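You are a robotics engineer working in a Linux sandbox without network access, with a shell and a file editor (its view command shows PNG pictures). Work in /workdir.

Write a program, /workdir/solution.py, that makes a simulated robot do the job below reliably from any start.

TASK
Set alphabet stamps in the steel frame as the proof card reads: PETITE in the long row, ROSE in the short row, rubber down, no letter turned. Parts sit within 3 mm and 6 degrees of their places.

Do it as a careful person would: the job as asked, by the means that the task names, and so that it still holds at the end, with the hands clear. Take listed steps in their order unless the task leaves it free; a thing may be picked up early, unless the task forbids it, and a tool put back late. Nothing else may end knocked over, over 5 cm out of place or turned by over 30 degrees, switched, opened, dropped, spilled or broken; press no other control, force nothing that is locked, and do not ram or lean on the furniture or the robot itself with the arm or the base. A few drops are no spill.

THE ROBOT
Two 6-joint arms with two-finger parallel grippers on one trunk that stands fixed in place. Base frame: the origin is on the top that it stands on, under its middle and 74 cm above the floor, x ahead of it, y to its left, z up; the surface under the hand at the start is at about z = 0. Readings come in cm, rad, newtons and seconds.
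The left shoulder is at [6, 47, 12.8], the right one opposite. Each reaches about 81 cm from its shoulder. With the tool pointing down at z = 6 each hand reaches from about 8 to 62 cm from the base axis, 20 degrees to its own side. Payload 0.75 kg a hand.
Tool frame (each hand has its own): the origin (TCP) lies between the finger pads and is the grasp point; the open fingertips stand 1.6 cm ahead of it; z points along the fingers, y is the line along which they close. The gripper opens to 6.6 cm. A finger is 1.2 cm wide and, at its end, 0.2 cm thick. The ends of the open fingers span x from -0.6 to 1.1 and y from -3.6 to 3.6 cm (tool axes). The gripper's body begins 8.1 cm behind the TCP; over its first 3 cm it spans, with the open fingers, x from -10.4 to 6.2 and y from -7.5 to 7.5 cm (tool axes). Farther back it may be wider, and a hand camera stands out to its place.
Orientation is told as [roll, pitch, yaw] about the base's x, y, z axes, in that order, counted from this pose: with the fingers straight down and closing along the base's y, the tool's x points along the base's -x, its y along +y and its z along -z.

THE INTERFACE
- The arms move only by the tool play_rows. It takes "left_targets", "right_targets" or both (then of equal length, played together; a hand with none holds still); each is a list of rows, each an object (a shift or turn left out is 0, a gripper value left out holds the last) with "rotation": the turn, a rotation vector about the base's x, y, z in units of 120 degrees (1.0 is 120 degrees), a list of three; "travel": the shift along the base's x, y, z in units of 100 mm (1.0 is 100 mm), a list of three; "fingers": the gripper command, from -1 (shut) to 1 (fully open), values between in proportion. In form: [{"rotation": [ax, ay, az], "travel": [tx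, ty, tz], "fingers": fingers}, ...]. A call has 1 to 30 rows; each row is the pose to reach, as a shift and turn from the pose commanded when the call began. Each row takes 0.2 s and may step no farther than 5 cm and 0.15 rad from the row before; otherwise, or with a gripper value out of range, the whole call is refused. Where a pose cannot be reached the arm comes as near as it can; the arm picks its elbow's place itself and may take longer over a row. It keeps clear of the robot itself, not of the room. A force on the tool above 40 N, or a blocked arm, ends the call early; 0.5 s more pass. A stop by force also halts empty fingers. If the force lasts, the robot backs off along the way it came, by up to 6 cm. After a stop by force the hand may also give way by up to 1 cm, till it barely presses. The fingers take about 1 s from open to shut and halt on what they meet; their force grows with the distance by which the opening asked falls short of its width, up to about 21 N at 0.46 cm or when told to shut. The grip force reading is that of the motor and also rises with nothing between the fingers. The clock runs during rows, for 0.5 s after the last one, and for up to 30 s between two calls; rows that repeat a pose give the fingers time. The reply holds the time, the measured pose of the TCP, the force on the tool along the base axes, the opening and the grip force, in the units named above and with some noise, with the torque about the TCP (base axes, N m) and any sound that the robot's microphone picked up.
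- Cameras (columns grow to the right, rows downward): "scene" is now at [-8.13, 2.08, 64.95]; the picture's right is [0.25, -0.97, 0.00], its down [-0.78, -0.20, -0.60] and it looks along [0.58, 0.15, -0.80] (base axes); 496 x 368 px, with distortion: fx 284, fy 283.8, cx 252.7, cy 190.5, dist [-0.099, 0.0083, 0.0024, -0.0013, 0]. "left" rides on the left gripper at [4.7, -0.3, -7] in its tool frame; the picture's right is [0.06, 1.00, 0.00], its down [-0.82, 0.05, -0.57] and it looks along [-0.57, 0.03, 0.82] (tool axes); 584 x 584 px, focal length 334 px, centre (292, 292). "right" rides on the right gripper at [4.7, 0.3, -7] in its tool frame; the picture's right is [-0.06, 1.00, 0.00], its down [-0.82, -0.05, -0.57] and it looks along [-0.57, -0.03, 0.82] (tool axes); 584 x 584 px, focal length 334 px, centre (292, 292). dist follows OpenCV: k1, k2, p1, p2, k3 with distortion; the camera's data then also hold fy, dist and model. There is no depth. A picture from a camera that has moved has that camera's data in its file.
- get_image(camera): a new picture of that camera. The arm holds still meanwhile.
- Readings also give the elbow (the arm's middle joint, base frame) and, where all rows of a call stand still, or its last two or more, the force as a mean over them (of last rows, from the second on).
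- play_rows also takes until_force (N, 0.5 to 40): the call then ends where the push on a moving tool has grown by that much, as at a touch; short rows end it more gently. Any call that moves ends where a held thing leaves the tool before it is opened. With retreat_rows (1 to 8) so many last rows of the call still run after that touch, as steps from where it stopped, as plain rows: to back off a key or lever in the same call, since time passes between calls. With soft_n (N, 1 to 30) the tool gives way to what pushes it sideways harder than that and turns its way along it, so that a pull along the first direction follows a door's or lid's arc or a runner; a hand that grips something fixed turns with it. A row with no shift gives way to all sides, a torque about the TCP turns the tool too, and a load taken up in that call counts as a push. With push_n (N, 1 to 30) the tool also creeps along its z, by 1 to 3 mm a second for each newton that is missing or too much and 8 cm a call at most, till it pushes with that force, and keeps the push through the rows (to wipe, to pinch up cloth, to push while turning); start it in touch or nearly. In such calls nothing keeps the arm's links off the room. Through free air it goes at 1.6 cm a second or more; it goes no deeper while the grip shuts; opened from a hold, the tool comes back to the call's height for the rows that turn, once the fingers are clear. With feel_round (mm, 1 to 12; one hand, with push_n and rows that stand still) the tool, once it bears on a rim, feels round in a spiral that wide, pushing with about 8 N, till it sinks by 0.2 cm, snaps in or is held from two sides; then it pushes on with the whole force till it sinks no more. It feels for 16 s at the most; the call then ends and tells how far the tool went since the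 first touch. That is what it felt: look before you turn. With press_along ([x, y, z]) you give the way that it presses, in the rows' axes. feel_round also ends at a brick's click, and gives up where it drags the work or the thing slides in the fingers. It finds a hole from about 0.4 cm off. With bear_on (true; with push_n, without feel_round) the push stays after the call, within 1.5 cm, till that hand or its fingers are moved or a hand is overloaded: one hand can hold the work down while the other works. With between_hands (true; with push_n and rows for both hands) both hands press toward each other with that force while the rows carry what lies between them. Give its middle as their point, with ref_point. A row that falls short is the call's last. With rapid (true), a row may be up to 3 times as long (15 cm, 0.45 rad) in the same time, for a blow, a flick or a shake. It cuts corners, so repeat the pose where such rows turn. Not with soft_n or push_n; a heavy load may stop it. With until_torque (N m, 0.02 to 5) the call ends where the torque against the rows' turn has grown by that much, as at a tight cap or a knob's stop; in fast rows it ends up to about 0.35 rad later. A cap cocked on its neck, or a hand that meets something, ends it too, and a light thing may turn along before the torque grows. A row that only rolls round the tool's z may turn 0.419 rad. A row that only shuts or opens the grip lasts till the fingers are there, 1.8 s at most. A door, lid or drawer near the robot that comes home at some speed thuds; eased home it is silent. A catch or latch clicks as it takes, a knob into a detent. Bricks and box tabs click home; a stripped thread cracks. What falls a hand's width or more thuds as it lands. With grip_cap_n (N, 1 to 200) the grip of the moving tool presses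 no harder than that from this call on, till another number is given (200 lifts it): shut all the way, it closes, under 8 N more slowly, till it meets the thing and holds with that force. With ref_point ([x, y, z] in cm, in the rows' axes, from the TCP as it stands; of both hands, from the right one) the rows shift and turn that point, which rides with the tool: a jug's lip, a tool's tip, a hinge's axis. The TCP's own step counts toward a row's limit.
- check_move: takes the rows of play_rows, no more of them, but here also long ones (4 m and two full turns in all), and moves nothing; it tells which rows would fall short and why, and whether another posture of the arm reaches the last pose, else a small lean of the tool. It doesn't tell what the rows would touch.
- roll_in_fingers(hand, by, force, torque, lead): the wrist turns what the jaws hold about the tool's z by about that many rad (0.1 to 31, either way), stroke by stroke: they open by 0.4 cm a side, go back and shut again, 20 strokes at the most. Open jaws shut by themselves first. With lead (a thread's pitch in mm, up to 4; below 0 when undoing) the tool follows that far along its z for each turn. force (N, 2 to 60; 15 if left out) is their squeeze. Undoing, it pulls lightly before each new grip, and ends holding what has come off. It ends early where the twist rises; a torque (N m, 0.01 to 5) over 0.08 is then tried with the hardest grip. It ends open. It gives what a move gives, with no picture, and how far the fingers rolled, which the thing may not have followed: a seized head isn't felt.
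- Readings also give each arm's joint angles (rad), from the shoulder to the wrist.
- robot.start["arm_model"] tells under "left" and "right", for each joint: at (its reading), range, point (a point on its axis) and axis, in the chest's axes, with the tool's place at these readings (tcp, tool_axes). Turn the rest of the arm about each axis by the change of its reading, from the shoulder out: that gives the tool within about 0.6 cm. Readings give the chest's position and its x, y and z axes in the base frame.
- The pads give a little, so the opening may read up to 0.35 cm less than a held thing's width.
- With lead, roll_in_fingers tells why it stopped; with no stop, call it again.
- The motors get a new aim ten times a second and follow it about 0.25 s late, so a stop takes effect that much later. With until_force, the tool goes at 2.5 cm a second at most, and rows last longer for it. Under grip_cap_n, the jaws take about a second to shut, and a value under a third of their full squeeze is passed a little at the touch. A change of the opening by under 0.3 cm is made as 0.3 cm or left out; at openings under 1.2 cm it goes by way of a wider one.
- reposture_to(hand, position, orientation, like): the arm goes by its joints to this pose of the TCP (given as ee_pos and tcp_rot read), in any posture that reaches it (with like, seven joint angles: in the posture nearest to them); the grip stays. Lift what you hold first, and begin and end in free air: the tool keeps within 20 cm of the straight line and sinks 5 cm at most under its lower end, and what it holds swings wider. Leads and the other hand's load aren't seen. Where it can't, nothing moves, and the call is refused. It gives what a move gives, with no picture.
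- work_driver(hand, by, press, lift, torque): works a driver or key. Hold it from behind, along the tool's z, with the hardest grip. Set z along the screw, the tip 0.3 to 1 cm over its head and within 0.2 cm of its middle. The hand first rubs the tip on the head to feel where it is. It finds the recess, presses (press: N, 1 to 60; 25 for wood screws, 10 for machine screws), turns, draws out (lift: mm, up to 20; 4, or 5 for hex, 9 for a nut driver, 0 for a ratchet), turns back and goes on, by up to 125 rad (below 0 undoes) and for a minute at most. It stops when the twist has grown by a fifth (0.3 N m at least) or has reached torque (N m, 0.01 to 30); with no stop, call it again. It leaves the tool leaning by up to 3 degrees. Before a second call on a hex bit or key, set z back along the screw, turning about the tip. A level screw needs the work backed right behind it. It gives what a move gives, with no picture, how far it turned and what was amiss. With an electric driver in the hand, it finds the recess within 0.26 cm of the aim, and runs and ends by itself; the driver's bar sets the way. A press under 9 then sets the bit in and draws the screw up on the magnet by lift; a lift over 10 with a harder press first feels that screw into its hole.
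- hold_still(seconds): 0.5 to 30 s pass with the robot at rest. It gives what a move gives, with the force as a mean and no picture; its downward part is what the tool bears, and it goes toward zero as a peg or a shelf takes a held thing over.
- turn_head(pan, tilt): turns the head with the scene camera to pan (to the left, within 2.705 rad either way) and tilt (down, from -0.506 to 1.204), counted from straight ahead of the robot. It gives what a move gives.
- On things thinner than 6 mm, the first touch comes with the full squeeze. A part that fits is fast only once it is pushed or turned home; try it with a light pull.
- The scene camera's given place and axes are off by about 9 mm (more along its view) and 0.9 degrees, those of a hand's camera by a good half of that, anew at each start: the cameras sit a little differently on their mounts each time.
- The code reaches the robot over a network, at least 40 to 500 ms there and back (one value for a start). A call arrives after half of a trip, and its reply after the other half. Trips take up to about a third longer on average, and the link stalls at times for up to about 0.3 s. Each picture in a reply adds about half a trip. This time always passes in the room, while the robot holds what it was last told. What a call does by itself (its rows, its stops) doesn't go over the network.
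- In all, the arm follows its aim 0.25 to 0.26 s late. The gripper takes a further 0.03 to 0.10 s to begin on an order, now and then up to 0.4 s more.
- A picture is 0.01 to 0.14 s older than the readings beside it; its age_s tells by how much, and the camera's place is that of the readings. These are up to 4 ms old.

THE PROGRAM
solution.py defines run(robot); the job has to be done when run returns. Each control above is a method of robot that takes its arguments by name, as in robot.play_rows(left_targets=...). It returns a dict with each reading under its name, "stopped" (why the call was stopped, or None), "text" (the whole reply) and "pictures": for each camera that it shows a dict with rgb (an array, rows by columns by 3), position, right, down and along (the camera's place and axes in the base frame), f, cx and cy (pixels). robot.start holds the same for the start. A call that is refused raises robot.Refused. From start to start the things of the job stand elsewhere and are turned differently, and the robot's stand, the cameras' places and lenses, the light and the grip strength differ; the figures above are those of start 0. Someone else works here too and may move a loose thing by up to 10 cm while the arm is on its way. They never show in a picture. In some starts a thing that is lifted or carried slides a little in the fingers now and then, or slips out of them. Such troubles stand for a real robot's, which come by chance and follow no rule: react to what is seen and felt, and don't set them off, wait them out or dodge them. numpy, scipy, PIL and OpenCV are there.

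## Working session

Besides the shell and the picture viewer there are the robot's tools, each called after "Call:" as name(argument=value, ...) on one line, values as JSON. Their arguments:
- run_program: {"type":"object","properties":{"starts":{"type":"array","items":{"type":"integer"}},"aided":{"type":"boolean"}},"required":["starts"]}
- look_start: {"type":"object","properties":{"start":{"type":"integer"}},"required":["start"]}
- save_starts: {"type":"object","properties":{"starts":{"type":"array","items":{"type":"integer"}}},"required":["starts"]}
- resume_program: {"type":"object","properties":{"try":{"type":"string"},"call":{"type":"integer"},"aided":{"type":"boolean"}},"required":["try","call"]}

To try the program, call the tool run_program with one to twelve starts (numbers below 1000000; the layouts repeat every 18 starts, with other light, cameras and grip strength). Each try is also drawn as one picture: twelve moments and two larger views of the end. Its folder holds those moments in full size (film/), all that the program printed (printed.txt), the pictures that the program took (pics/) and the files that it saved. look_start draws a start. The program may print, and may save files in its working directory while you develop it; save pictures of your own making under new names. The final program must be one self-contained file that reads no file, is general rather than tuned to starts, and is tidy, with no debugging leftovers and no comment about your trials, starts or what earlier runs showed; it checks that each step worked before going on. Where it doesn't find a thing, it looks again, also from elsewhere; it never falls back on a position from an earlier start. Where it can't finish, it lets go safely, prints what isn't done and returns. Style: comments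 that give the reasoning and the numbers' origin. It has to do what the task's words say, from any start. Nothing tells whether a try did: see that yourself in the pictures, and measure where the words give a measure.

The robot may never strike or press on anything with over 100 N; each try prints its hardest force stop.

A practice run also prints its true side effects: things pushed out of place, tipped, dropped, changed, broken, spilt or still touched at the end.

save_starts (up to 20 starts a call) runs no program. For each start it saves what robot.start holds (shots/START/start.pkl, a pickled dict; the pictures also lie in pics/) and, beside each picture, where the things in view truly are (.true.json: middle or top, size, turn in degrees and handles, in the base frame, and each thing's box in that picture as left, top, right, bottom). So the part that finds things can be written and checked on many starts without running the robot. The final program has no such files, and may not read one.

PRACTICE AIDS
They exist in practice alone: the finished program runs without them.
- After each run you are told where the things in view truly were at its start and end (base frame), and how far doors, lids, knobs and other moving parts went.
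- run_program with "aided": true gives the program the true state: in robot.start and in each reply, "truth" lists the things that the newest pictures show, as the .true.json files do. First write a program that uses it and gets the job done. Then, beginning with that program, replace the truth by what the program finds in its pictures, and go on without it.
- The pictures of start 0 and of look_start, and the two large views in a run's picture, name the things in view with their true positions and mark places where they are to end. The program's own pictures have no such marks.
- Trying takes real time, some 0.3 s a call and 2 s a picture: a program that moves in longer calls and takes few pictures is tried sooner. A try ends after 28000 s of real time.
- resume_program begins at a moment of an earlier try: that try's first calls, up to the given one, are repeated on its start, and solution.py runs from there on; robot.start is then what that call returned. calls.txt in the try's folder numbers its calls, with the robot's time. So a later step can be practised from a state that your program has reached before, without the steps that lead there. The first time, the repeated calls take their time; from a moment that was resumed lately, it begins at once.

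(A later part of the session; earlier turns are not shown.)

```bash
cd /workdir && cat src/80_bench.py src/50_detect.py
```

```text
# ---------------------------------------------------------------------------------------------
# What is known about the table
# ---------------------------------------------------------------------------------------------

class Stamp:
    def __init__(self, letter, pose, detail):
        self.letter, self.pose, self.detail = letter, pose, detail
        self.pocket = None  # the one that it has been seen to sit in properly
        self.inspections = 0
        self.right_way = 0.0  # for an I or O, the log odds that the pose has it the right way round

    @property
    def upright(self):
        return self.pose[2, 2] > 0.9

    @property
    def lying(self):
        return abs(self.pose[2, 2]) < 0.7

    @property
    def slanted(self):
        return np.abs(self.pose[2, :3]).max() < 0.99

    def weigh(self, view, pose):
        if self.letter in REVERSIBLE:
            self.right_way += right_way_odds(view, pose)

    def refit(self, view, spread, boxes=(), guess=None):
        guess = self.pose if guess is None else guess
        return locate(view, guess, stamp_edges(view, guess, self.letter), spread, boxes=boxes)


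class Bench:
    def __init__(self):
        self.frame = self.card = self.board = None
        self.clutter = []
        self.stamps = []  # not the one in the hand

    def surface_at(self, x, y):
        for pose, half, height in ((self.frame, PLATE_HALF, BOARD_Z + FLOOR_Z), (self.board, BOARD_HALF, BOARD_Z)):
            # A stamp beside an edge has its middle 1.1 cm from it, so the line is drawn halfway.
            if np.all(np.abs(carry(inverse(pose), [x, y, 0])[:2]) < np.add(half, 0.5)):
                return height
        return 0.0

    def level_ground(self, x, y, reach):
        """The height of the surface if it is the same this far around, else None."""
        heights = {self.surface_at(x + dx, y + dy) for dx, dy in product((-reach, reach), repeat=2)}
        return heights.pop() if len(heights) == 1 else None

    def settled(self, pose):
        """The pose laid flat on the surface, if it is so to within what a picture can tell."""
        axis = np.argmax(np.abs(pose[2, :3]))
        tilt = np.cross(pose[:3, axis] * np.sign(pose[2, axis]), [0, 0, 1])
        sink = self.surface_at(*pose[:2, 3]) + STAMP_HALF[axis] - pose[2, 3]
        return nudged(pose, np.r_[tilt, 0, 0, sink]) if np.linalg.norm(tilt) < 0.1 and abs(sink) < 0.4 else pose

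    def open_pockets(self):
        return [pocket for pocket in POCKETS if all(stamp.pocket != pocket for stamp in self.stamps)]

    def loose_stamps(self):
        return [stamp for stamp in self.stamps if stamp.pocket is None]

    def is_free(self, pose, stamp):
        """Whether no other stamp is in the way of this one as it is lowered to the pose."""
        others = [Box(other.pose, STAMP_HALF) for other in self.loose_stamps() if other is not stamp]
        points = np.concatenate([carry(shift(z=z) @ pose, STAMP_POINTS) for z in (0, 2, 4)])
        return not others or Obstacles(others).distances(points).min() > 0.1

    def move_frame(self, frame):
        for stamp in self.stamps:
            if self.surface_at(*stamp.pose[:2, 3]) > BOARD_Z:
                stamp.pose = frame @ inverse(self.frame) @ stamp.pose
        self.frame = frame

    def boxes(self, without=()):
        return (frame_boxes(self.frame) + card_boxes(self.card)
                + [Box(stamp.pose, STAMP_HALF) for stamp in self.stamps if stamp not in without])

    def obstacles(self, without=()):
        return Obstacles(self.boxes(without) + self.clutter + robot_boxes() + [board_box(self.board)])

    def record(self, letter, pose, detail):
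        stamp = min(self.stamps, key=lambda known: distance_between(known.pose, pose), default=None)
        if stamp is None or distance_between(stamp.pose, pose) > 1.9:  # two stamps are 2.2 apart at least
            self.stamps.append(Stamp(letter, pose, detail))
            return self.stamps[-1]
        if letter is None:  # then the sighting says nothing about the turn round the long axis
            pose = min((pose @ turn_z(k * np.pi / 2) for k in range(4)), key=lambda p: angle_between(p, stamp.pose))
            letter = stamp.letter if angle_between(pose, stamp.pose) < 0.5 else None
        elif letter in REVERSIBLE and angle_between(pose @ turn_z(np.pi), stamp.pose) < 0.5:
            pose = pose @ turn_z(np.pi)  # which way round it is gets settled in the hand
        if stamp.pocket and letter == stamp.letter and angle_between(pose, stamp.pose) < 0.2:
            return stamp
        if detail > min(0.8 * stamp.detail, 14) or stamp.letter is None:  # a far view yields to a near one
            stamp.right_way *= angle_between(pose, stamp.pose) < 0.5
            stamp.letter, stamp.pose, stamp.detail, stamp.pocket = letter, pose, detail, None
        return stamp

    def seated_stamps(self, view):
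        if not view.sees(np.array([seat(self.frame, pocket)[:3, 3] for pocket in POCKETS])).any():
            return
        fit = locate(view, self.frame, frame_edges(view, self.frame), [0.005] * 3 + [0.15] * 3, boxes=self.boxes(), tries=1)
        for pocket in POCKETS:
            if fit.share > 0.65 and shows_seated(view, fit.pose, pocket):
                place = seat(self.frame, pocket)
                stamp = self.record(pocket.letter, place, np.inf)
                stamp.pose, stamp.pocket = place, pocket
                yield stamp

    def update(self, view):
        """Take in the stamps that a view shows, and forget those that it shows to be gone.
        Returns the stamps seen."""
        seen = list(self.seated_stamps(view))

        def take_in(sightings):
            for letter, fit, detail in sightings:
                if all(distance_between(fit.pose, stamp.pose) > 1.9 for stamp in seen):
                    seen.append(self.record(letter, fit.pose, detail))

        def confirm(stamps):
            for stamp in stamps:
                corners, others = carry(stamp.pose, STAMP_CORNERS), self.boxes([stamp])
                top = corners[np.argsort(corners[:, 2])[4:]]
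                if np.linalg.norm(view.local(stamp.pose[:3, 3])) < 32 and view.sees(top, others).all():
                    fit = stamp.refit(view, [0.01, 0.01, 0.03, 0.2, 0.2, 0.05], others, self.settled(stamp.pose))
                    if fit.share < 0.55:
                        self.stamps.remove(stamp)
                        continue
                    if stamp.slanted or not stamp.upright:
                        take_in([read_sighting(view, fit)])
                    seen.append(stamp)

        # The finders take stamps to rest level, and toppled ones not to rest on the rims.
        confirm([stamp for stamp in self.stamps if stamp.slanted])
        take_in(upright_stamps(view, self.surface_at))
        confirm([stamp for stamp in self.stamps if stamp not in seen])
        known = [Box(stamp.pose, STAMP_HALF) for stamp in self.stamps if stamp.upright or stamp in seen]
        rims = Obstacles(frame_boxes(self.frame)[1:])
        take_in(sighting for sighting in toppled_stamps(view, self.surface_at, known)
                if rims.distance(sighting.fit.pose) > 0.9)
        return seen

    def add_strays(self, views, point):
        """Take in the stamps round a point that only several views together can place.  These
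        also overrule what a single view made of a stamp that touches the frame."""
        frame = Obstacles(frame_boxes(self.frame))
        doubtful = [stamp for stamp in self.loose_stamps() if frame.distance(stamp.pose) < 2.6]
        known = [Box(stamp.pose, STAMP_HALF) for stamp in self.stamps if stamp not in doubtful]
        for letter, fit, detail in stray_stamps(views, point, self.frame, self.board, known + card_boxes(self.card)):
            self.stamps = [stamp for stamp in self.stamps
                           if stamp not in doubtful or distance_between(stamp.pose, fit.pose) > 2.2]
            self.record(letter, fit.pose, detail)


# ---------------------------------------------------------------------------------------------
# Finding stamps in a hand camera's picture
# ---------------------------------------------------------------------------------------------

Sighting = namedtuple("Sighting", "letter fit detail")  # detail: pixels per cm across the face
PLAN_SCALE = 12  # pixels per cm in a top view; what the camera resolves from the sweep's height
FACE = np.linspace(-0.98, 0.98, 40)  # samples across a stamp's top, just inside its edges


def normalised(patches):
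    """Rows scaled so that their dot products are correlation coefficients."""
    return unit(patches - patches.mean(-1, keepdims=True)).astype(np.float32)


def glyph_image(letter, blur):
    """Bright face with the dark letter; 0.2 mm pixels, rows along y, the middle at (75, 75)."""
    fine = np.full((755, 755), 255, np.uint8)
    cv2.fillPoly(fine, [np.rint(loop * 250 + 377).astype(np.int32) for loop in glyph_outlines(letter)], 0)
    image = cv2.resize(fine, (151, 151), interpolation=cv2.INTER_AREA).astype(np.float32)
    return cv2.GaussianBlur(image, (0, 0), blur * 50)


def glyph_bank(points, turns, blur):
    """Every letter at every turn, sampled at these points: the (letter, turn) pairs and the rows."""
    names, rows = [], []
    for letter in GLYPHS:
        image = glyph_image(letter, blur)
        for turn in turns:
            names.append((letter, turn))
            rows.append(lookup(image, carry(turn_z(-turn), points)[..., :2] * 50 + 75).ravel())
    return names, normalised(np.array(rows))


@lru_cache(None)
def turned_glyphs():
    """For the first match: the disc inside a face, at turns 6 degrees apart."""
    steps = np.arange(-PLAN_SCALE, PLAN_SCALE + 1) / PLAN_SCALE
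    points = grid(steps, steps)
    disc = np.linalg.norm(points, axis=2) <= 1.0
    return (disc, *glyph_bank(points[disc], np.radians(np.arange(0, 360, 6)), 0.08))


@lru_cache(None)
def square_glyphs(blur):
    return glyph_bank(grid(FACE, FACE), np.arange(4) * np.pi / 2, blur)


def face_detail(view, pose):
    top = carry(pose, [0, 0, STAMP_HALF[2]])
    return view.focal / view.local(top)[2] * (unit(view.pose[:3, 3] - top) @ pose[:3, 2])


def in_plain_view(view, places, boxes=()):
    """Whether a stamp at each place would show whole, near enough and steeply enough to be found."""
    rays = view.pose[:3, 3] - places
    distances = np.linalg.norm(rays, axis=1)
    whole = view.sees(places[:, None] + STAMP_CORNERS * [1.5, 1.5, 1], boxes).all(1)
    return whole & (distances < 36) & (rays[:, 2] > 0.72 * distances)


def read_letter(view, pose):
    """Letter on the face of a stamp whose edges are known, its quarter turn, and the correlation."""
    face = view.colours(carry(pose, grid(FACE, FACE, STAMP_HALF[2]))).mean(2)
    face /= cv2.blur(cv2.morphologyEx(face, cv2.MORPH_CLOSE, np.ones((15, 15))), (9, 9)) + 1  # shadows
    names, bank = square_glyphs(round(float(np.clip(1 / max(face_detail(view, pose), 1), 0.03, 0.12)), 2))
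    scores = bank @ normalised(face.ravel())
    return (*names[np.argmax(scores)], scores.max())


def mirror_line(image, zone):
    """By how many rows the line about which this zone of an image mirrors itself lies off its
    middle, and how unlike the two halves are (0 to 1)."""
    slopes = np.gradient(image, axis=0) * zone[:, None] + 1e-9
    scores = np.array([-(slopes * np.roll(slopes[::-1], k, 0)).sum() for k in range(-20, 21)]) / (slopes ** 2).sum()
    best = np.argmax(scores[1:-1])
    before, at, after = scores[best:best + 3]
    rows = best - 19 + 0.5 * (before - after) / min(before - 2 * at + after, -1e-6)
    return rows / 2, np.sqrt(abs(1 - at) / (1 + max(at, 0)))


def right_way_odds(view, pose):
    """Log odds that an I or O is the way round that the pose has it, from how far the letter's
    middle lies above that of the face.  Shade and background shift the face's edges, so each
    strip across it counts the less, the more unlike its two ends look."""
    eye = carry(inverse(pose), view.pose[:3, 3]) - [0, 0, STAMP_HALF[2]]
    if abs(eye[1]) > 1.3 or face_detail(view, pose) < 12:
        return 0.0
    ys, step = np.linspace(-1.4, 1.4, 281, retstep=True)
    colours = view.colours(carry(pose, grid(spaced((-0.7, 0.7), 0.02), ys, STAMP_HALF[2])))
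    grey = colours.mean(2)
    grey /= cv2.blur(cv2.morphologyEx(grey, cv2.MORPH_CLOSE, np.ones((41, 25))), (9, 17)) + 1  # shadows
    letter, _ = mirror_line(grey, np.abs(ys) < 0.88)
    face, unlike = np.transpose([mirror_line(strip.mean(1), np.abs(np.abs(ys) - STAMP_HALF[1]) < 0.16)
                                 for strip in np.array_split(colours, 7, axis=1)])
    offsets = (letter - face) * step + 0.05 * eye[1] / eye[2]  # the edges lie 0.5 mm below the print
    variances = 0.003 ** 2 + (0.035 * unlike) ** 2
    offset = np.average(offsets, weights=variances ** -2)
    variance = np.average(variances + (offsets - offset) ** 2, weights=variances ** -2)
    return float(np.clip(2 * PRINT_OFFSET * offset / variance, -10, 10)) if abs(offset) < 0.04 else 0.0


def is_wood(colours):
    red, green, blue = np.moveaxis(colours, -1, 0)
    return (red > 0.97 * green) & (red < 1.5 * green) & (green > 1.04 * blue) & (red > 35)


def redness(colours):
    """About 0 for wood, steel and paper, below 0 for the board, and up to 1 for the rubber."""
    red, green, blue = np.moveaxis(np.log(colours + 10), -1, 0)  # the 10 calms the grain in the dark
    return np.minimum(red + blue - 2 * green, red - green)


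def letter_guesses(view):
    """Places, turns and letters of dark marks on wood, from a top view at the stamps' height."""
    height = BOARD_Z + 2 * STAMP_HALF[2]
    reach = 1.5 * (view.pose[2, 3] - height)  # farther out the faces are seen too obliquely
    if reach < 4:
        return
    corner = np.r_[view.pose[:2, 3] - reach, height]
    size = int(2 * reach * PLAN_SCALE)
    lens = np.array([[view.focal, 0, view.centre[0]], [0, view.focal, view.centre[1]], [0, 0, 1]])
    warp = lens @ np.c_[view.pose[:2, :3].T / PLAN_SCALE, view.local(corner)]
    plan = cv2.warpPerspective(view.image[..., :3].astype(np.uint8), warp, (size, size),
                               flags=cv2.INTER_LINEAR | cv2.WARP_INVERSE_MAP)
    blind = cv2.warpPerspective(view.blind, warp, (size, size), borderValue=1,
                                flags=cv2.INTER_NEAREST | cv2.WARP_INVERSE_MAP)
    ground = cv2.morphologyEx(plan, cv2.MORPH_CLOSE, np.ones((9, 9)))[::2, ::2]  # wipes out strokes
    ink = (plan[::2, ::2, 0] < 0.72 * ground[..., 0]) & (blind[::2, ::2] == 0)
    ink[ink] = is_wood(ground[ink])
    density = cv2.GaussianBlur(ink.astype(np.float32), (0, 0), 0.5 * PLAN_SCALE / 2)
    peaks = (density == cv2.dilate(density, np.ones((9, 9)))) & (density > 0.1)
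    disc, names, bank = turned_glyphs()
    slack = 5  # pixels between the middle of the ink and that of the face
    for row, column in 2 * np.argwhere(peaks):
        side = len(disc) + 2 * slack
        patch = cv2.getRectSubPix(plan, (side, side), (float(column), float(row))).mean(2)
        windows = np.lib.stride_tricks.sliding_window_view(patch, disc.shape)[:, :, disc]
        scores = normalised(windows) @ bank.T
        down, right, best = np.unravel_index(np.argmax(scores), scores.shape)
        if scores.max() > 0.7:
            x, y = corner[:2] + np.array([column + right - slack, row + down - slack]) / PLAN_SCALE
            letter, turn = names[best]
            yield letter, shift(x, y, height - STAMP_HALF[2]) @ turn_z(turn)


def upright_stamps(view, surface_at):
    """Stamps that stand with a readable letter up; surface_at(x, y) tells what they stand on."""
    sightings = []
    for letter, pose in letter_guesses(view):
        middle = view.project(carry(pose, [0, 0, STAMP_HALF[2]]))
        top = view.cast(middle, surface_at(*pose[:2, 3]) + 2 * STAMP_HALF[2])
        pose[:3, 3] = top - [0, 0, STAMP_HALF[2]]
        if not view.sees(carry(pose, rectangle(-0.8, 0.8, -0.8, 0.8, STAMP_HALF[2]))).all():
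            continue
        spread = [0.01, 0.01, 0.1, 0.5, 0.5, 0.5]
        fit = fit_edges(view, pose, stamp_edges(view, pose, letter), spread, reaches=(4, 3, 2))
        read, turn, score = read_letter(view, fit.pose)
        if (read, turn) != (letter, 0):
            pose = fit.pose @ turn_z(turn)
            fit = fit_edges(view, pose, stamp_edges(view, pose, read), spread, reaches=(3, 2))
            letter, turn, score = read_letter(view, fit.pose)
        # The print on the label and the card matches some letters, too, but has no block round it.
        if score > 0.85 and fit.share > 0.6 and all(apart(fit.pose, s.fit.pose) > 1 for s in sightings):
            fit = fit._replace(pose=fit.pose @ turn_z(turn))
            sightings.append(Sighting(letter, fit, face_detail(view, fit.pose)))
    return sightings


def shows_seated(view, frame, pocket):
    """Whether the right letter shows, unturned, just where a seated stamp has its top.  A stamp
    caught on the pocket's mouth stands 12 mm higher, and looks shifted or too large."""
    place = seat(frame, pocket)
    if face_detail(view, place) < 9 or not view.sees(carry(place, rectangle(-1, 1, -1, 1, STAMP_HALF[2]))).all():
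        return False
    for turn in (0, np.pi) if pocket.letter in REVERSIBLE else (0,):
        fit = fit_edges(view, place @ turn_z(turn), face_edges(pocket.letter), [0.003, 0.003, 0.02, 0.1, 0.1, 0.02])
        letter, turned, score = read_letter(view, fit.pose)
        if (fit.share > 0.7 and score > 0.85 and letter == pocket.letter and (turned == 0 or letter in REVERSIBLE and turned == np.pi)
                and apart(fit.pose, place) < 0.2 and angle_between(fit.pose, place @ turn_z(turn)) < 0.08):
            return True
    return False


def read_sighting(view, fit):
    """For a stamp found by its block.  The letter is None unless it is legible from here."""
    letter, turn, score = read_letter(view, fit.pose)
    legible = face_detail(view, fit.pose) > 7 and score > 0.8
    return Sighting(letter if legible else None, fit._replace(pose=fit.pose @ turn_z(turn)),
                    view.focal / np.linalg.norm(view.local(fit.pose[:3, 3])))


def toppled_guesses(view, surface_at, boxes):
    """Poses of stamps whose rubber shows, other than at the foot of the known boxes: as a red
    stripe at the end of a light side, or as a red square on top."""
    red = redness(view.image[..., :3]) * (view.blind == 0)
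    _, _, stats, centres = cv2.connectedComponentsWithStats((red > 0.25).astype(np.uint8))
    centres = centres[1:][stats[1:, cv2.CC_STAT_AREA] > 10]
    if not len(centres):
        return
    spots = view.cast(centres, 0.0)
    new = view.sees(spots - [0, 0, 0.3], [Box(pose, half + 0.4) for pose, half in boxes])
    centres = centres[new & (np.linalg.norm(spots - view.pose[:3, 3], axis=1) < 42)]
    if not len(centres):
        return
    light = np.log(view.image[..., 1] + 10)
    features = cv2.merge([np.clip(2.5 * red, 0, 1), np.tanh(12 * (light - cv2.blur(light, (15, 15))))])
    rubber, lighter = np.eye(2)
    side, across = shift(x=STAMP_HALF[2]), np.linspace(-0.8, 0.8, 5)  # from the stripe's middle
    lying = [(grid([0], across), rubber), (carry(side, outline(1.95, 0.9, 0, 0.7)), lighter),
             (carry(side, outline(2.35, 1.3, 0, 0.7)), -lighter)]
    inverted = [(grid(across, across), 2.5 * rubber), (outline(1.3, 1.3, 0, 0.7), -2 * rubber)]
    stances = ((lying, 2 * STAMP_HALF[0], side @ shift(z=-STAMP_HALF[0]) @ turn_y(np.pi / 2)),
               (inverted, 2 * STAMP_HALF[2], shift(z=-STAMP_HALF[2]) @ turn_y(np.pi)))
    for centre in centres:
        ground = surface_at(*view.cast(centre, 2.0)[:2])
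        for patches, height, body in stances:
            places = grid(spaced((-1.2, 1.2), 0.3), spaced((-1.2, 1.2), 0.3)) + view.cast(centre, ground + height)
            pose, score = best_placement(view, features, patches, places, spaced((-np.pi, np.pi), 0.14))
            if score > 1.6:
                yield pose @ body


def rubber_shows(view, pose):
    """Whether the rubber is red where this pose of a stamp has it, on the face best in view."""
    eye = carry(inverse(pose), view.pose[:3, 3])
    axis = np.argmax([abs(eye[0]), abs(eye[1]), -eye[2]])
    points = np.zeros((7, 3))
    points[:, 2] = RUBBER_THICKNESS / 2 - STAMP_HALF[2]
    points[:, int(axis == 0)] = np.linspace(-0.8, 0.8, 7)
    points[:, axis] = np.sign(eye[axis]) * (STAMP_HALF[axis] - 0.05)
    return np.percentile(redness(view.colours(carry(pose, points))), 60) > 0.2


def toppled_stamps(view, surface_at, boxes):
    """Stamps that lie on a side or stand on their heads."""
    sightings = []
    for pose in toppled_guesses(view, surface_at, boxes):
        fit = fit_edges(view, pose, stamp_edges(view, pose), [0.03, 0.03, 0.1, 0.4, 0.4, 0.03], reaches=(4, 3, 2))
        if (fit.share > 0.7 and view.sees(carry(fit.pose, STAMP_CORNERS)).sum() >= 6 and rubber_shows(view, fit.pose)
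                and all(apart(fit.pose, s.fit.pose) > 2 for s in sightings)):
            sightings.append(read_sighting(view, fit))
    return sightings
```

```bash
cd /workdir && cat t37.py && cat inj.py && cat dev.py && cat build.py && cat ed.py && cat res.py && cat tr.sh && cat lg.py
```

```text
# insertions by grip pitch: retries and true tilt
import lg,glob,numpy as np,collections,pickle
from sol import *
R=collections.defaultdict(list); keep=[]
for f in sorted(glob.glob('runs/01[6-9]_*/log.txt')+glob.glob('runs/02*/log.txt')):
    run=f.split('/')[1]; L=open(f).read().split('\n'); d=lg.load(run)
    for i,l in enumerate(L):
        if 'INSERT' in l:
            n=int(l.split()[0]); k=0
            while 'foot' in L[i+1+k] and 'TROUBLE' not in L[i+1+k]: k+=1
            j=next((j for j,e in enumerate(d['pics']) if e['n']>n)); e=d['pics'][j]
            if not e['arm'] or e['arm']['grip'] is None or not e['truth'] or k==0: continue
            g=e['arm']['grip']; a=ArmModel(e['h']); a.set_errors(e['arm']['errors']); p=a.tool_at(a.joints_of_picture(e['cam']))@g
            t=min([t for t in e['truth'] if 'letter' in t['name']],key=lambda t:np.linalg.norm(t['centre']-p[:3,3]))
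            pitch=int(round(np.degrees(np.arcsin(g[0,2]))/14))*14
            R[pitch].append((k,t['tilt']))
            if pitch>=14: keep.append((run,n,d['pics'][j-3:j+1]))
            if (t['tilt']>=3 or k>8) and not (run=='019_start49' and n>600): print(run,n,e['h'],'pitch',pitch,'foots',k,'true tilt',t['tilt'],'bel %.1f'%np.degrees(np.arccos(p[2,2])))
for p,r in sorted(R.items()): r=np.array(r); print(p,len(r),'retried',(r[:,0]>4).sum(),'tilt',np.bincount(r[:,1]))
pickle.dump(keep,open('axial.pkl','wb'))
# fault injection for practice only: open the fingers in mid-carry; shift beliefs as if a thing had been moved
_follow=Arm.follow
def _rng():
    if 'rng' not in _S: _S['rng']=np.random.default_rng(int(abs(sum(_S['spy'].start['left_ee_pos']))*1000)+SEED); _S['drops']=0
    return _S['rng']
def follow(self,path,gap=None,**o):
    r=_rng()
    ks=[k for k in range(2,len(path)) if not OVER or _S['job'].bench.surface_at(*path[k-1][:2,3])>1] if self.grip is not None else []
    if ks and self.gap>1.5 and _S['drops']<DROPS and r.random()<P_DROP*len(ks)/10:
        k=int(r.choice(ks)); _follow(self,path[:k],gap,**o); _S['drops']+=1
        say('INJECT drop',_S['job'].held.letter,(self.tool@self.grip)[:3,3]); self.set_gap(2.7); self.set_gap(0.0); self.aim=None
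        raise Trouble('injected drop')
    return _follow(self,path,gap,**o)
Arm.follow=follow
_fetch=Typesetter.fetch
def fetch(self):
    r=_rng(); b=self.bench
    if r.random()<P_MOVE and b.open_pockets():
        for s in [s for s in b.loose_stamps() if s.letter==b.open_pockets()[0].letter][:1]:
            for _ in range(20):
                a=r.uniform(0,6.3); p=nudged(s.pose,[0,0,r.uniform(-.6,.6),*(r.uniform(1,10)*np.array([np.cos(a),np.sin(a)])),0])
                if b.obstacles([s]).distances(p[None,:3,3]+[0,0,1.5]).min()>1.7 and b.surface_at(*p[:2,3])==b.surface_at(*s.pose[:2,3]):
                    say('INJECT move',_st(s),p[:2,3]); s.pose=p; break
    return _fetch(self)
Typesetter.fetch=fetch
SEED,DROPS,P_DROP,P_MOVE,OVER=0,3,0.12,0.0,True
import pickle, time, sys, traceback
np.set_printoptions(precision=2,suppress=True,linewidth=200)
LOG=dict(pics=[],moves=[],truth=[],ev=[])
_out=open('log.txt','w'); _S={}
def say(*a): print(_S['spy'].n,*a,file=_out,flush=True)
class Spy:
    def __init__(s,r): s._r=r; s.start=r.start; s.Refused=r.Refused; s.n=0; s.last=r.start; LOG['truth'].append(r.start.get('truth',[])); _S['spy']=s
    def __getattr__(s,k):
        def f(**kw):
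            rep=getattr(s._r,k)(**kw); s.n+=1
            if k=='get_image':
                c=kw['camera']; fr=sys._getframe(1); names=[]
                while fr and len(names)<12: names.append(fr.f_code.co_name); fr=fr.f_back
                j=_S['job']; b=j.bench; a=next((a for a in j.arms if a.name==c),None)
                LOG['pics'].append(dict(n=s.n,h=c,cam={a:b for a,b in rep['pictures'][c].items() if a!='rgb'},gap=s.last.get(c+'_finger_gap'),by=[n for n in names if n!='w'],truth=rep.get('truth'),
                    arm=a and dict(mount=a.mount,errors=a.errors,gains=a.gains,grip=a.grip),held=j.held and j.held.letter,
                    bench=dict(frame=b.frame,card=b.card,board=b.board,clutter=[tuple(x) for x in b.clutter],stamps=[(x.letter,x.pose,x.detail) for x in b.stamps])))
            elif k=='check_move':
                if 'short' in rep['text']: say('  CHECK',rep['text'][:400].replace('\n',' | '))
            elif 'clock' in rep:
                s.last=rep
                if rep['stopped']: say('STOPPED',rep['stopped'])
                for line in rep['text'].split('\n'):
                    if 'sound' in line or 'thud' in line or 'short' in line: say('TEXT',line[:200])
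            return rep
        return f
def _wrap(cls,name,pre=None,post=None):
    o=getattr(cls,name)
    def w(self,*a,**k):
        st=pre(self,*a,**k) if pre else None
        r=o(self,*a,**k)
        if post: post(self,r,st,*a,**k)
        return r
    setattr(cls,name,w)
def _st(s): return '%s(%.1f,%.1f,%.1f|%d|%d)'%(s.letter,*s.pose[:3,3],np.degrees(yaw_of(s.pose)),np.degrees(np.arccos(np.clip(s.pose[2,2],-1,1))))
def _fpost(self,r,q0,path,gap=None,**o):
    c=np.array([q0]+[self.joints_for(t) for t in path])
    LOG['moves'].append(dict(n=self.robot.n,h=self.name,want=c[-1],d=c[-2]-c[-3],got=self.joints,aim=backward(shift(*-self.shoulder)@self.aim),force=self.robot.last[self.name+'_force'],rows=len(path)))
_wrap(Arm,'follow',lambda s,*a,**k:s.joints,_fpost)
_wrap(Typesetter,'__init__',lambda s,r:_S.update(job=s))
_wrap(Typesetter,'calibrate',None,lambda s,r,st:say('MAP',' '.join(_st(x) for x in s.bench.stamps),s.bench.frame[:2,3]))
_wrap(Typesetter,'pick',lambda s,x,h:say('PICK',_st(x),h.arm.name,'gap %.1f'%h.gap,'pitch %.0f lean %.0f'%(np.degrees(np.arccos(np.clip(-h.grip[2,2],-1,1))),np.degrees(np.arccos(np.clip(-(x.pose@inverse(h.grip))[2,2],-1,1))))))
def _gp(s,r,g,arm):
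    d=step_between(g,arm.grip); say('  grip',np.degrees(d[:3]),d[3:]*10,arm.gap,*([s.held.letter,'odds %.0f'%s.held.right_way] if s.held.letter in REVERSIBLE else []))
_wrap(Typesetter,'study_grip',lambda s,a:a.grip,_gp)
_wrap(Typesetter,'set_down',lambda s,a,p:say('SETDOWN',p[:3,3],'lean %.0f'%np.degrees(np.arccos(min(1,-(p@inverse(a.grip))[2,2])))))
def _ins(s,a,p):
    _S['in']=inverse(s.bench.frame)@p; say('INSERT',s.held.letter,a.name,_S['in'][:2,3],'turn %.0f'%np.degrees(yaw_of(_S['in'])),'cam %+.0f'%(_S['in']@inverse(a.grip))[0,0])
_wrap(Typesetter,'insert',_ins)
def _mf(b,r,st,f):
    fr=sys._getframe(2)
    if fr.f_code.co_name=='foot':
        a=fr.f_locals['arm']; m=step_between(np.eye(4),shift(z=2.3)@inverse(f@_S['in'])@a.tool@a.grip@shift(z=-2.3)); fit=fr.f_locals['fit']
        say('    foot',m[3:]*10,'rot',np.degrees(m[:3]).round(1),'sh %.2f n %d'%(fit.share,fit.count),'F',_S['spy'].last[a.name+'_force'])
    elif st is not None and apart(st,f)>0.3: say('FRAME moved',step_between(st,f))
_wrap(Bench,'move_frame',lambda b,f:b.frame,_mf)
def _up(b,r,st,v):
    gone=[t for x,t in st.items() if x not in b.stamps]; new=[_st(x) for x in b.stamps if x not in st]
    if (gone or new) and sys._getframe(2).f_code.co_name!='calibrate': say('  UPDATE gone',gone,'new',new)
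_wrap(Bench,'update',lambda b,v:{x:_st(x) for x in b.stamps},_up)
def _rel(s,a,p):
    m=step_between(p,a.tool@a.grip); say('  release',np.degrees(m[:3]).round(1),m[3:]*10); return s.held
_wrap(Typesetter,'release',_rel,lambda s,r,x,a,p:say('  left',_st(x),'off',step_between(p,x.pose)[3:]*10,'LOOSE' if x in s.bench.loose_stamps() else 'set'))
_wrap(Typesetter,'inspect',lambda s,x:say('INSPECT',_st(x)),lambda s,r,st,x:say('  read',_st(x),round(x.detail,1)))
for _n in ('search_near','search_table','proofread','overview'): _wrap(Typesetter,_n,lambda s,*a,_n=_n:say(_n.upper(),*a))
_step=Typesetter.step
def step(self):
    try: return _step(self)
    except Exception as e:
        say('TROUBLE',type(e).__name__,e,[f.name for f in traceback.extract_tb(e.__traceback__) if f.name not in('w','step')]); raise
Typesetter.step=step
_run=run
def run(robot):
    t=time.process_time()
    try: _run(Spy(robot))
    finally:
        pickle.dump(LOG,open('log.pkl','wb')); say('cpu',round(time.process_time()-t),'clock',_S['spy'].last['clock'])
import glob,sys
s=''.join(open(f).read() for f in sorted(glob.glob('/workdir/src/*.py'))).rstrip()+'\n'
open('/workdir/sol.py','w').write(s)
if len(sys.argv)>1:
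    for f in sys.argv[1:]:
        if f!='final': s+='\n\n'+open(f).read()
    open('/workdir/solution.py','w').write(s)
def sub(f,a,b):
    f='/workdir/src/'+[x for x in __import__('os').listdir('/workdir/src') if x.startswith(f)][0] if f[:2].isdigit() else f
    s=open(f).read(); assert s.count(a)==1,(f,a,s.count(a)); open(f,'w').write(s.replace(a,b))
def between(f,a,b,new):
    """replace from the start of a up to (not including) b; b None = end of file"""
    f='/workdir/src/'+[x for x in __import__('os').listdir('/workdir/src') if x.startswith(f)][0] if f[:2].isdigit() else f
    s=open(f).read(); assert s.count(a)==1,(f,a,s.count(a)); i=s.index(a); j=len(s) if b is None else s.index(b,i+1); open(f,'w').write(s[:i]+new+s[j:])
# verdict from the truth in the last pictures of an aided run: res.py RUNNO
import sys,glob,lg,numpy as np
from sol import *
for r in sorted(glob.glob(f'runs/{sys.argv[1]}_*')):
    d=lg.load(r.split('/')[1]); T=[e for e in d['pics'] if e['truth']][-1]['truth']
    f=[t for t in T if 'frame' in t['name']]; out=''
    if f:
        F=shift(*f[0]['centre'][:2],.6)@turn_z(np.radians(f[0]['yaw']))
        for p in POCKETS:
            ok=[t for t in T if t['name']==f'letter {p.letter.lower()} stamp' and np.linalg.norm(t['centre']-seat(F,p)[:3,3])<.3 and abs((t['yaw']-f[0]['yaw']+180)%360-180)<6 and t['tilt']<6]
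            out+=p.letter if ok else '_'
    print(r,out,open(r+'/printed.txt').read().strip()[-150:],open(r+'/log.txt').read().split('\n')[-2])
#!/bin/bash
# troubles of all starts of a run
for r in runs/$1_*; do echo "== $r"; grep -E "INJECT|TROUBLE|UPDATE|TEXT|STOPPED|SEARCH|FRAME|cpu" $r/log.txt | sed -E "s/Trouble //; s/', '/>/g" | cut -c1-${W:-150} | awk '{k=$0; sub(/^[0-9]+ /,"",k); c[k]++; if(c[k]<=3) print}' | head -${H:-14}; done
import pickle,glob,cv2,numpy as np,json
def load(run):
    d=pickle.load(open(f'runs/{run}/log.pkl','rb'))
    files=sorted([f for f in glob.glob(f'runs/{run}/pics/*.png') if '/000_' not in f],key=lambda f:int(f.split('/')[-1].split('_')[0]))
    assert len(files)==len(d['pics']),(len(files),len(d['pics']))
    for e,f in zip(d['pics'],files): e['file']=f
    T={}
    for e in d['pics']:
        for t in e['truth'] or []:
            if 'size' in t: T[(t['name'],round(t['centre'][0]),round(t['centre'][1]))]=t
    d['things']=list(T.values())
    return d
def pic(e): return dict(e['cam'],rgb=cv2.imread(e['file'])[:,:,::-1].copy())
def state(e):
    import sol
    b=sol.Bench(); B=e['bench']; b.frame,b.card,b.board=B['frame'],B['card'],B['board']; b.clutter=[sol.Box(*x) for x in B['clutter']]; b.stamps=[sol.Stamp(*x) for x in B['stamps']]
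    if e['h']=='scene': return None,b,sol.scene_view(pic(e))
    a=sol.ArmModel(e['h']); A=e['arm']; a.mount,a.gains,a.grip=A['mount'],A['gains'],A['grip']; a.set_errors(A['errors'])
    v=a.view(pic(e),e['gap']); a.tool=v.pose@sol.inverse(a.mount)
    return a,b,v
def at(run,n):
    d=load(run); return min(d['pics'],key=lambda e:abs(e['n']-n))
def draw(im,v,pose,half,col=(0,255,255),s=1):
    import sol,itertools
    C=np.array(list(itertools.product((-1,1),repeat=3))); P=sol.carry(pose,C*half)
    if v.local(P)[:,2].min()<1: return
    p=(v.project(P)+.5)*s-.5
    for i in range(8):
        for j in range(i):
            if np.abs(C[i]-C[j]).sum()==2: cv2.line(im,tuple((p[i]*16).astype(int).tolist()),tuple((p[j]*16).astype(int).tolist()),col,1,cv2.LINE_AA,4)
def mont(ims,cols,out='v/a.png',sc=1):
    H=max(i.shape[0] for i in ims);W=max(i.shape[1] for i in ims)
    ims=[cv2.copyMakeBorder(i,0,H-i.shape[0],0,W-i.shape[1],0) for i in ims]
    while len(ims)%cols: ims.append(np.zeros_like(ims[0]))
    cv2.imwrite(out,cv2.resize(np.vstack([np.hstack(ims[i:i+cols]) for i in range(0,len(ims),cols)]),None,fx=sc,fy=sc,interpolation=cv2.INTER_AREA))
```

```bash
cd /workdir && cat t36.py | head -40; ls runs | awk -F_ '{print $1}' | sort | uniq -c; ls runs | grep -E "^01[6-9]|^02"; export OMP_NUM_THREADS=1 OPENBLAS_NUM_THREADS=1; python3 build.py; python3 t37.py
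```

```text
import pickle,time,sys
from sol import *
arms=[ArmModel(n) for n in SHOULDERS]
for k,b,s in pickle.load(open('strays.pkl','rb')):
    P=Planner(arms,b,s,b.open_pockets()[-1],[]); t0=time.time()
    if P.from_table(s.pose): continue
    t0=time.time()-t0
    def best(tools,gap):
        r=[(P.obstacles.room(t,gripper_points(gap)),n) for n,t in tools if t[2,2]<-.58 and any(a.reaches(t,.1) and a.reaches(shift(z=LIFT)@t) for a in arms)]
        return '%.2f %s'%max(r) if r else '-'
    cur=[('',s.pose@inverse(g)) for g,c in grips()]
    more=[((p,d,o),s.pose@turn_z(side*np.pi/2)@shift(z=2.3-d)@turn_y(np.radians(p))@shift(z=o)@TOOL_DOWN@shift(*-PINCH)) for side in range(4) for p in range(-180,180,10) for d in (1.0,2.2,3.5) for o in (0,.5)]
    print(k,carry(inverse(b.frame),s.pose[:3,3]).round(1),'%.1fs'%t0,'now',best(cur,3.4),'gap2.8',best(cur,2.8),'more',best(more,3.4),'both',best(more,2.8))
      1 002
      1 003
      5 004
      1 005
      1 006
      1 007
      1 008
      1 009
      6 010
      2 011
      4 012
      4 013
      1 014
      4 015
      6 016
     10 017
     10 018
      4 019
     12 020
      6 021
016_start12
016_start16
016_start19
016_start22
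016_start23
016_start24
017_start24
017_start25
017_start26
017_start27
017_start28
017_start29
017_start32
017_start33
017_start35
017_start36
018_start1001
018_start123456
018_start20002
018_start300003
018_start41004
018_start5005
018_start600006
018_start70007
018_start808008
018_start9009
019_start38
019_start39
019_start44
019_start49
020_start1
020_start13
020_start17
020_start2
020_start22
020_start26
020_start27
020_start35
020_start38
020_start4
020_start8
020_start9
021_start1
021_start16
021_start22
021_start49
021_start7
021_start8
016_start19 150 right pitch 0 foots 9 true tilt 0 bel 0.5
016_start19 194 left pitch 0 foots 15 true tilt 0 bel 0.5
016_start23 257 right pitch -28 foots 12 true tilt 0 bel 0.4
017_start28 312 right pitch 0 foots 13 true tilt 0 bel 0.4
017_start33 272 right pitch -14 foots 10 true tilt 1 bel 0.9
017_start35 407 right pitch -28 foots 20 true tilt 0 bel 0.2
018_start20002 204 left pitch 28 foots 6 true tilt 4 bel 0.1
018_start20002 223 left pitch 28 foots 6 true tilt 3 bel 0.3
018_start300003 102 left pitch 0 foots 11 true tilt 0 bel 0.2
018_start5005 106 left pitch 0 foots 11 true tilt 0 bel 0.4
018_start5005 400 right pitch 0 foots 10 true tilt 0 bel 0.3
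018_start70007 499 left pitch 0 foots 12 true tilt 1 bel 0.2
018_start70007 586 right pitch 14 foots 8 true tilt 3 bel 1.2
019_start39 232 right pitch -28 foots 13 true tilt 0 bel 0.2
019_start49 283 right pitch 28 foots 16 true tilt 6 bel 0.3
020_start13 132 right pitch 28 foots 14 true tilt 6 bel 0.2
021_start1 184 left pitch 0 foots 9 true tilt 0 bel 0.5
021_start1 329 left pitch 14 foots 9 true tilt 3 bel 0.9
021_start49 131 right pitch 28 foots 17 true tilt 6 bel 0.3
021_start8 358 right pitch -14 foots 10 true tilt 1 bel 0.6
-28 34 retried 22 tilt [20 12  2]
-14 34 retried 20 tilt [10 23  1]
0 308 retried 79 tilt [173 126   9]
14 21 retried 9 tilt [11  8  0  2]
28 7 retried 6 tilt [1 0 1 1 1 0 3]
```

```bash
cd /workdir && cat src/40_edges.py
```

```text
# ---------------------------------------------------------------------------------------------
# Pictures, and fitting a model's edges to them
# ---------------------------------------------------------------------------------------------

def camera_pose(picture):
    u, _, v = np.linalg.svd(np.stack([picture[axis] for axis in ("right", "down", "along")], 1))
    return pose_of(u @ v, picture["position"])


def lookup(image, pixels, interpolation=cv2.INTER_LINEAR):
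    """Values of an image at an array of (column, row) positions."""
    shape = pixels.shape[:-1]
    table = pixels.astype(np.float32).reshape(shape[0], -1, 2)
    values = cv2.remap(image, table, None, interpolation, borderMode=cv2.BORDER_REPLICATE)
    return values.reshape(shape + image.shape[2:])


class View:
    """A pinhole picture with the best known pose of its camera."""

    def __init__(self, rgb, focal, centre, pose):
        smooth = cv2.GaussianBlur(rgb.astype(np.float32), (0, 0), 0.7)  # calms the grain
        red, green, blue = cv2.split(smooth)
        greyness = -1.5 * (cv2.absdiff(green, red) + cv2.absdiff(green, blue))
        self.image = cv2.merge([red, green, blue, greyness])
        self.focal = focal
        self.centre = np.array(centre) - 0.5  # array indices count from the first pixel's middle
        self.pose = pose
        self.blind = np.ones(rgb.shape[:2], np.uint8)  # the border, and later the fingers
        self.blind[4:-4, 4:-4] = 0

    def relative_to(self, pose):
        view = copy(self)
        view.pose = inverse(pose) @ self.pose
        return view

    def local(self, points):
        return (points - self.pose[:3, 3]) @ self.pose[:3, :3]

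    def project(self, points):
        local = self.local(points)
        return local[..., :2] / np.maximum(local[..., 2:], 0.05) * self.focal + self.centre

    def cast(self, pixels, z):
        """Where the rays through these pixels meet the level plane at height z."""
        flat = (np.asarray(pixels) - self.centre) / self.focal
        rays = np.concatenate([flat, np.ones_like(flat[..., :1])], -1) @ self.pose[:3, :3].T
        return self.pose[:3, 3] + rays * (z - self.pose[2, 3]) / np.minimum(rays[..., 2:], -1e-3)

    def colours(self, points):
        return lookup(self.image, self.project(points))[..., :3]

    def hide(self, corners):
        """Leave out what lies behind the convex body with these corners."""
        hull = cv2.convexHull(np.rint(self.project(corners)).astype(np.int32))
        cv2.fillConvexPoly(self.blind, hull, 1)
        cv2.polylines(self.blind, [hull], True, 1, 7)

    def sees(self, points, boxes=()):
        """Which points are in the picture and hidden by neither the fingers nor the boxes."""
        seen = lookup(self.blind, self.project(points), cv2.INTER_NEAREST) == 0
        seen &= self.local(points)[..., 2] > 2
        for box in boxes:
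            back = inverse(box.pose)
            eye = carry(back, self.pose[:3, 3])
            rays = carry(back, points) - eye + 1e-9
            low, high = (-box.half - eye) / rays, (box.half - eye) / rays
            enter, leave = np.minimum(low, high).max(-1), np.maximum(low, high).min(-1)
            seen &= (enter > leave) | (enter > 0.98) | (leave < 0)  # 0.98: not its own surface
        return seen


# What an edge looks like: any change of colour, or brighter or greyer on its left as seen.
ANY, BRIGHTER, GREYER = range(3)
EDGE_CONTRAST = 7  # grey levels over two pixels; well above the smoothed grain

Edges = namedtuple("Edges", "points tangents kinds")
Fit = namedtuple("Fit", "pose share count information")


def line_edges(corners, spacing, kind, closed=False):
    """Points along a chain of straight edges."""
    corners = np.array(corners, float)
    if closed:
        corners = np.vstack([corners, corners[:1]])
    parts = []
    for start, end in zip(corners[:-1], corners[1:]):
        count = int(round(np.linalg.norm(end - start) / spacing))
        along = (np.arange(count)[:, None] + 0.5) / max(count, 1)
        parts.append(Edges(start + along * (end - start), np.tile(unit(end - start), (count, 1)),
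                           np.full(count, kind)))
    return joined(parts)


def joined(parts):
    return Edges(*(np.concatenate(field) for field in zip(*parts)))


def chosen(edges, mask):
    return Edges(*(field[mask] for field in edges))


def rectangle(x0, x1, y0, y1, z):
    return [(x0, y0, z), (x1, y0, z), (x1, y1, z), (x0, y1, z)]


def outline(half_x, half_y, z, spacing):
    return line_edges(rectangle(-half_x, half_x, -half_y, half_y, z), spacing, ANY, True).points


def best_placement(view, features, patches, places, yaws):
    """The level pose at which a model best matches an image of features, and the match.  The model
    is a list of (points, the features they should have).  The grid given is refined three times."""
    points = np.concatenate([patch.reshape(-1, 3) for patch, _ in patches])
    weights = np.concatenate([np.tile(look * 3 / patch.size, patch.size // 3) for patch, look in patches])
    steps = np.array([places[0, 1, 0] - places[0, 0, 0]] * 2 + [yaws[1] - yaws[0]])
    for blur in (2.0, 1.2, 0.8, 0.8):
        image = cv2.GaussianBlur(features, (0, 0), blur)
        places = places.reshape(-1, 1, 3)
        scores = np.array([lookup(image, view.project(places + carry(turn_z(yaw), points)))
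                           .reshape(len(places), -1) @ weights for yaw in yaws])
        turn, place = np.unravel_index(np.argmax(scores), scores.shape)
        (x, y, z), yaw = places[place, 0], yaws[turn]
        xs, ys, yaws = np.array([[x], [y], [yaw]]) + np.outer(steps, np.linspace(-1.5, 1.5, 9))
        places, steps = grid(xs, ys, z), 0.4 * steps
    return shift(x, y, z) @ turn_z(yaw), scores.max()


def edge_responses(view, pose, edges, pivot, reach):
    """Contrast across each edge point, in half-pixel steps out to `reach` pixels on both sides,
    and how many pixels the point moves that way for a step of the pose."""
    points = carry(pose, edges.points)
    pixels = view.project(points)
    along = unit(view.project(points + 0.02 * edges.tangents @ pose[:3, :3].T) - pixels)
    across = np.stack([along[:, 1], -along[:, 0]], 1)
    probes = pixels[:, None] + np.arange(-reach - 1, reach + 1.01, 0.5)[:, None] * across[:, None]
    profile = sum(lookup(view.image, probes + k * along[:, None]) for k in (-1.5, 0, 1.5)) / 3
    change = profile[:, 4:] - profile[:, :-4]
    contrast = np.choose(edges.kinds[:, None], [np.linalg.norm(change[..., :3], axis=2) * 0.8,
                                                change[..., :3].mean(2), change[..., 3]])
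    local = view.local(points)
    pull = np.c_[across, -(across * local[:, :2]).sum(1) / local[:, 2]] * view.focal / local[:, 2:]
    pull = pull @ view.pose[:3, :3].T
    return contrast, np.c_[np.cross(points - pivot, pull), pull]


def search_edges(view, pose, edges, spread, pivot, seed=0):
    """Coarse alignment.  Poses are drawn around the guess, and the draw narrows around those
    that put the most edge points on contrast, so that single false edges cannot trap it."""
    random = np.random.default_rng(seed)
    for scale in (1.0, 0.35):
        visible = chosen(edges, view.sees(carry(pose, edges.points)))
        if len(visible.points) < 12:
            break
        visible = chosen(visible, slice(None, None, 1 + len(visible.points) // 200))
        sigma = scale * np.array(spread)
        slopes = edge_responses(view, pose, visible, pivot, 1)[1]
        reach = int(np.clip(2.5 * np.median(np.linalg.norm(slopes * sigma, axis=1)), 5, 50))
        contrast = edge_responses(view, pose, visible, pivot, reach)[0]
        contrast = np.clip(contrast / (3.5 * EDGE_CONTRAST), 0, 1).astype(np.float32)
        mean, covariance = np.zeros(6), np.diag(sigma ** 2)
        for k in range(7):
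            smooth = cv2.GaussianBlur(contrast, (0, 1), max(1.5, reach / 4 * 0.72 ** k))
            steps = random.multivariate_normal(mean, covariance, 1500 if k == 0 else 600)
            columns = np.clip(2 * (steps @ slopes.T + reach) + 0.5, 0, 4 * reach).astype(int)
            best = steps[np.argsort(-smooth[np.arange(len(smooth)), columns].sum(1))[:20]]
            mean, covariance = best.mean(0), 1.5 * np.cov(best.T)
        pose = nudged(pose, mean, pivot)
    return pose


def fit_edges(view, guess, edges, spread, pivot=None, boxes=(), start=None, reaches=(5, 3.5, 2.5)):
    """Least-squares pose from the nearest edges.  `spread` is how far the guess may be off (turns
    about the pivot, then shifts); `share` tells how much of the visible model was confirmed."""
    pivot = guess[:3, 3] if pivot is None else pivot
    pose = guess if start is None else start
    edges = chosen(edges, view.sees(carry(pose, edges.points), boxes))
    if len(edges.points) < 12:
        return Fit(guess, 0.0, 0, np.zeros((6, 6)))
    prior = np.diag(np.array(spread, float) ** -2)
    rows = np.arange(len(edges.points))
    for reach in reaches:
        contrast, slopes = edge_responses(view, pose, edges, pivot, reach)
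        offsets = np.arange(-reach + 0.5, reach - 0.49, 0.5)
        middle = contrast[:, 1:-1]
        peaks = middle * ((middle >= contrast[:, 2:]) & (middle > contrast[:, :-2]))
        best = np.argmax(peaks * np.exp(-(offsets / reach) ** 2), 1)
        before, at, after = (contrast[rows, best + k] for k in range(3))
        found = offsets[best] + 0.25 * (before - after) / np.minimum(before - 2 * at + after, -1e-3)
        usable = peaks[rows, best] > EDGE_CONTRAST
        moved = pose @ inverse(guess)
        drift = np.r_[vector_of(moved), carry(moved, pivot) - pivot]
        step = np.zeros(6)
        for width in (0.5, 0.3, 0.2, 0.2):  # outliers are weighted down ever harder
            # The factor 4 stands for half a pixel of error in each edge point.
            weights = 4 * usable / (1 + ((found - slopes @ step) / (width * reach)) ** 2)
            information = slopes.T @ (slopes * weights[:, None])
            step = np.linalg.solve(information + prior, slopes.T @ (weights * found) - prior @ drift)
        pose = nudged(pose, step, pivot)
    confirmed = usable & (np.abs(found - slopes @ step) < 1.2)
    return Fit(pose, confirmed.mean(), int(confirmed.sum()), information)


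def locate(view, guess, edges, spread, pivot=None, boxes=(), good=0.8, tries=3):
    """Fit from the guess; while that is not convincing, search more widely."""
    pivot = guess[:3, 3] if pivot is None else pivot
    best = fit_edges(view, guess, edges, spread, pivot, boxes)
    for seed in range(tries):
        if best.share >= good:
            break
        unhidden = chosen(edges, view.sees(carry(guess, edges.points), boxes)) if boxes else edges
        if len(unhidden.points) < 12:
            break
        start = search_edges(view, guess, unhidden, spread, pivot, seed)
        best = max(best, fit_edges(view, guess, edges, spread, pivot, boxes, start),
                   key=lambda fit: fit.share)
    return best


@lru_cache(None)
def frame_markings():
    """The label and the steel rims, which are brighter than what lies around them."""
    parts = [line_edges(rectangle(*LABEL, FLOOR_Z), 0.45, BRIGHTER, True)]
    for word, y in ROWS:
        x = (len(word) - 1) / 2 * PITCH + RIM_HALF[0]
        outside = rectangle(-x, x, y - RIM_HALF[1], y + RIM_HALF[1], RIM_Z)
        parts.append(line_edges(outside, 0.4, BRIGHTER, True))
    for _, x, y in POCKETS:
        mouth = rectangle(x - POCKET_HALF, x + POCKET_HALF, y - POCKET_HALF, y + POCKET_HALF, LEDGE_Z)
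        parts.append(line_edges(mouth[::-1], 0.55, BRIGHTER, True))
    return joined(parts)


def frame_edges(view, frame):
    x, y = PLATE_HALF
    plate = line_edges(rectangle(-x, x, -y, y, FLOOR_Z - 0.04), 0.6, GREYER, True)
    # On sides that face the camera the grey ends at the plate's foot, not at its top.
    eye = carry(inverse(frame), view.pose[:3, 3])
    plate.points[np.cross(plate.tangents, eye - plate.points)[:, 2] < 0, 2] = 0.03
    return joined([plate, frame_markings()])


@lru_cache(None)
def glyph_outlines(letter):
    return [np.array([point.split(",") for point in loop.split()], float) / 100
            for loop in GLYPHS[letter].split("/")]


@lru_cache(None)
def block_edges(facing, letter):
    """Edges of a stamp's wooden block.  `facing` tells for each axis which face (-1, 0 for
    none, or 1) is turned to the camera."""
    low, high = -STAMP_HALF + [0, 0, RUBBER_THICKNESS], STAMP_HALF
    parts = []
    for axis, signs in product(range(3), product((-1, 1), repeat=2)):
        others = [k for k in range(3) if k != axis]
        if any(facing[k] == sign for k, sign in zip(others, signs)):
            ends = np.array([low + 0.15, high - 0.15])
            for k, sign in zip(others, signs):
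                ends[:, k] = high[k] - 0.01 if sign > 0 else low[k] + 0.01  # edges are eased
            parts.append(line_edges(ends, 0.25 if axis == 2 else 0.17, ANY))
    if letter and facing[2] > 0:
        for loop in glyph_outlines(letter):
            parts.append(line_edges(np.c_[loop, np.full(len(loop), high[2])][::-1], 0.25, BRIGHTER, True))
    return joined(parts)


def stamp_edges(view, pose, letter=None):
    """A face seen within 0.1 rad of edge-on is left out: its edges cannot be told apart."""
    eye = carry(inverse(pose), view.pose[:3, 3])
    facing = np.sign(eye) * (np.abs(eye) - STAMP_HALF > 0.1 * np.linalg.norm(eye))
    return block_edges(tuple(facing.astype(int)), letter)


def face_edges(letter):
    return block_edges((0, 0, 1), letter)
```

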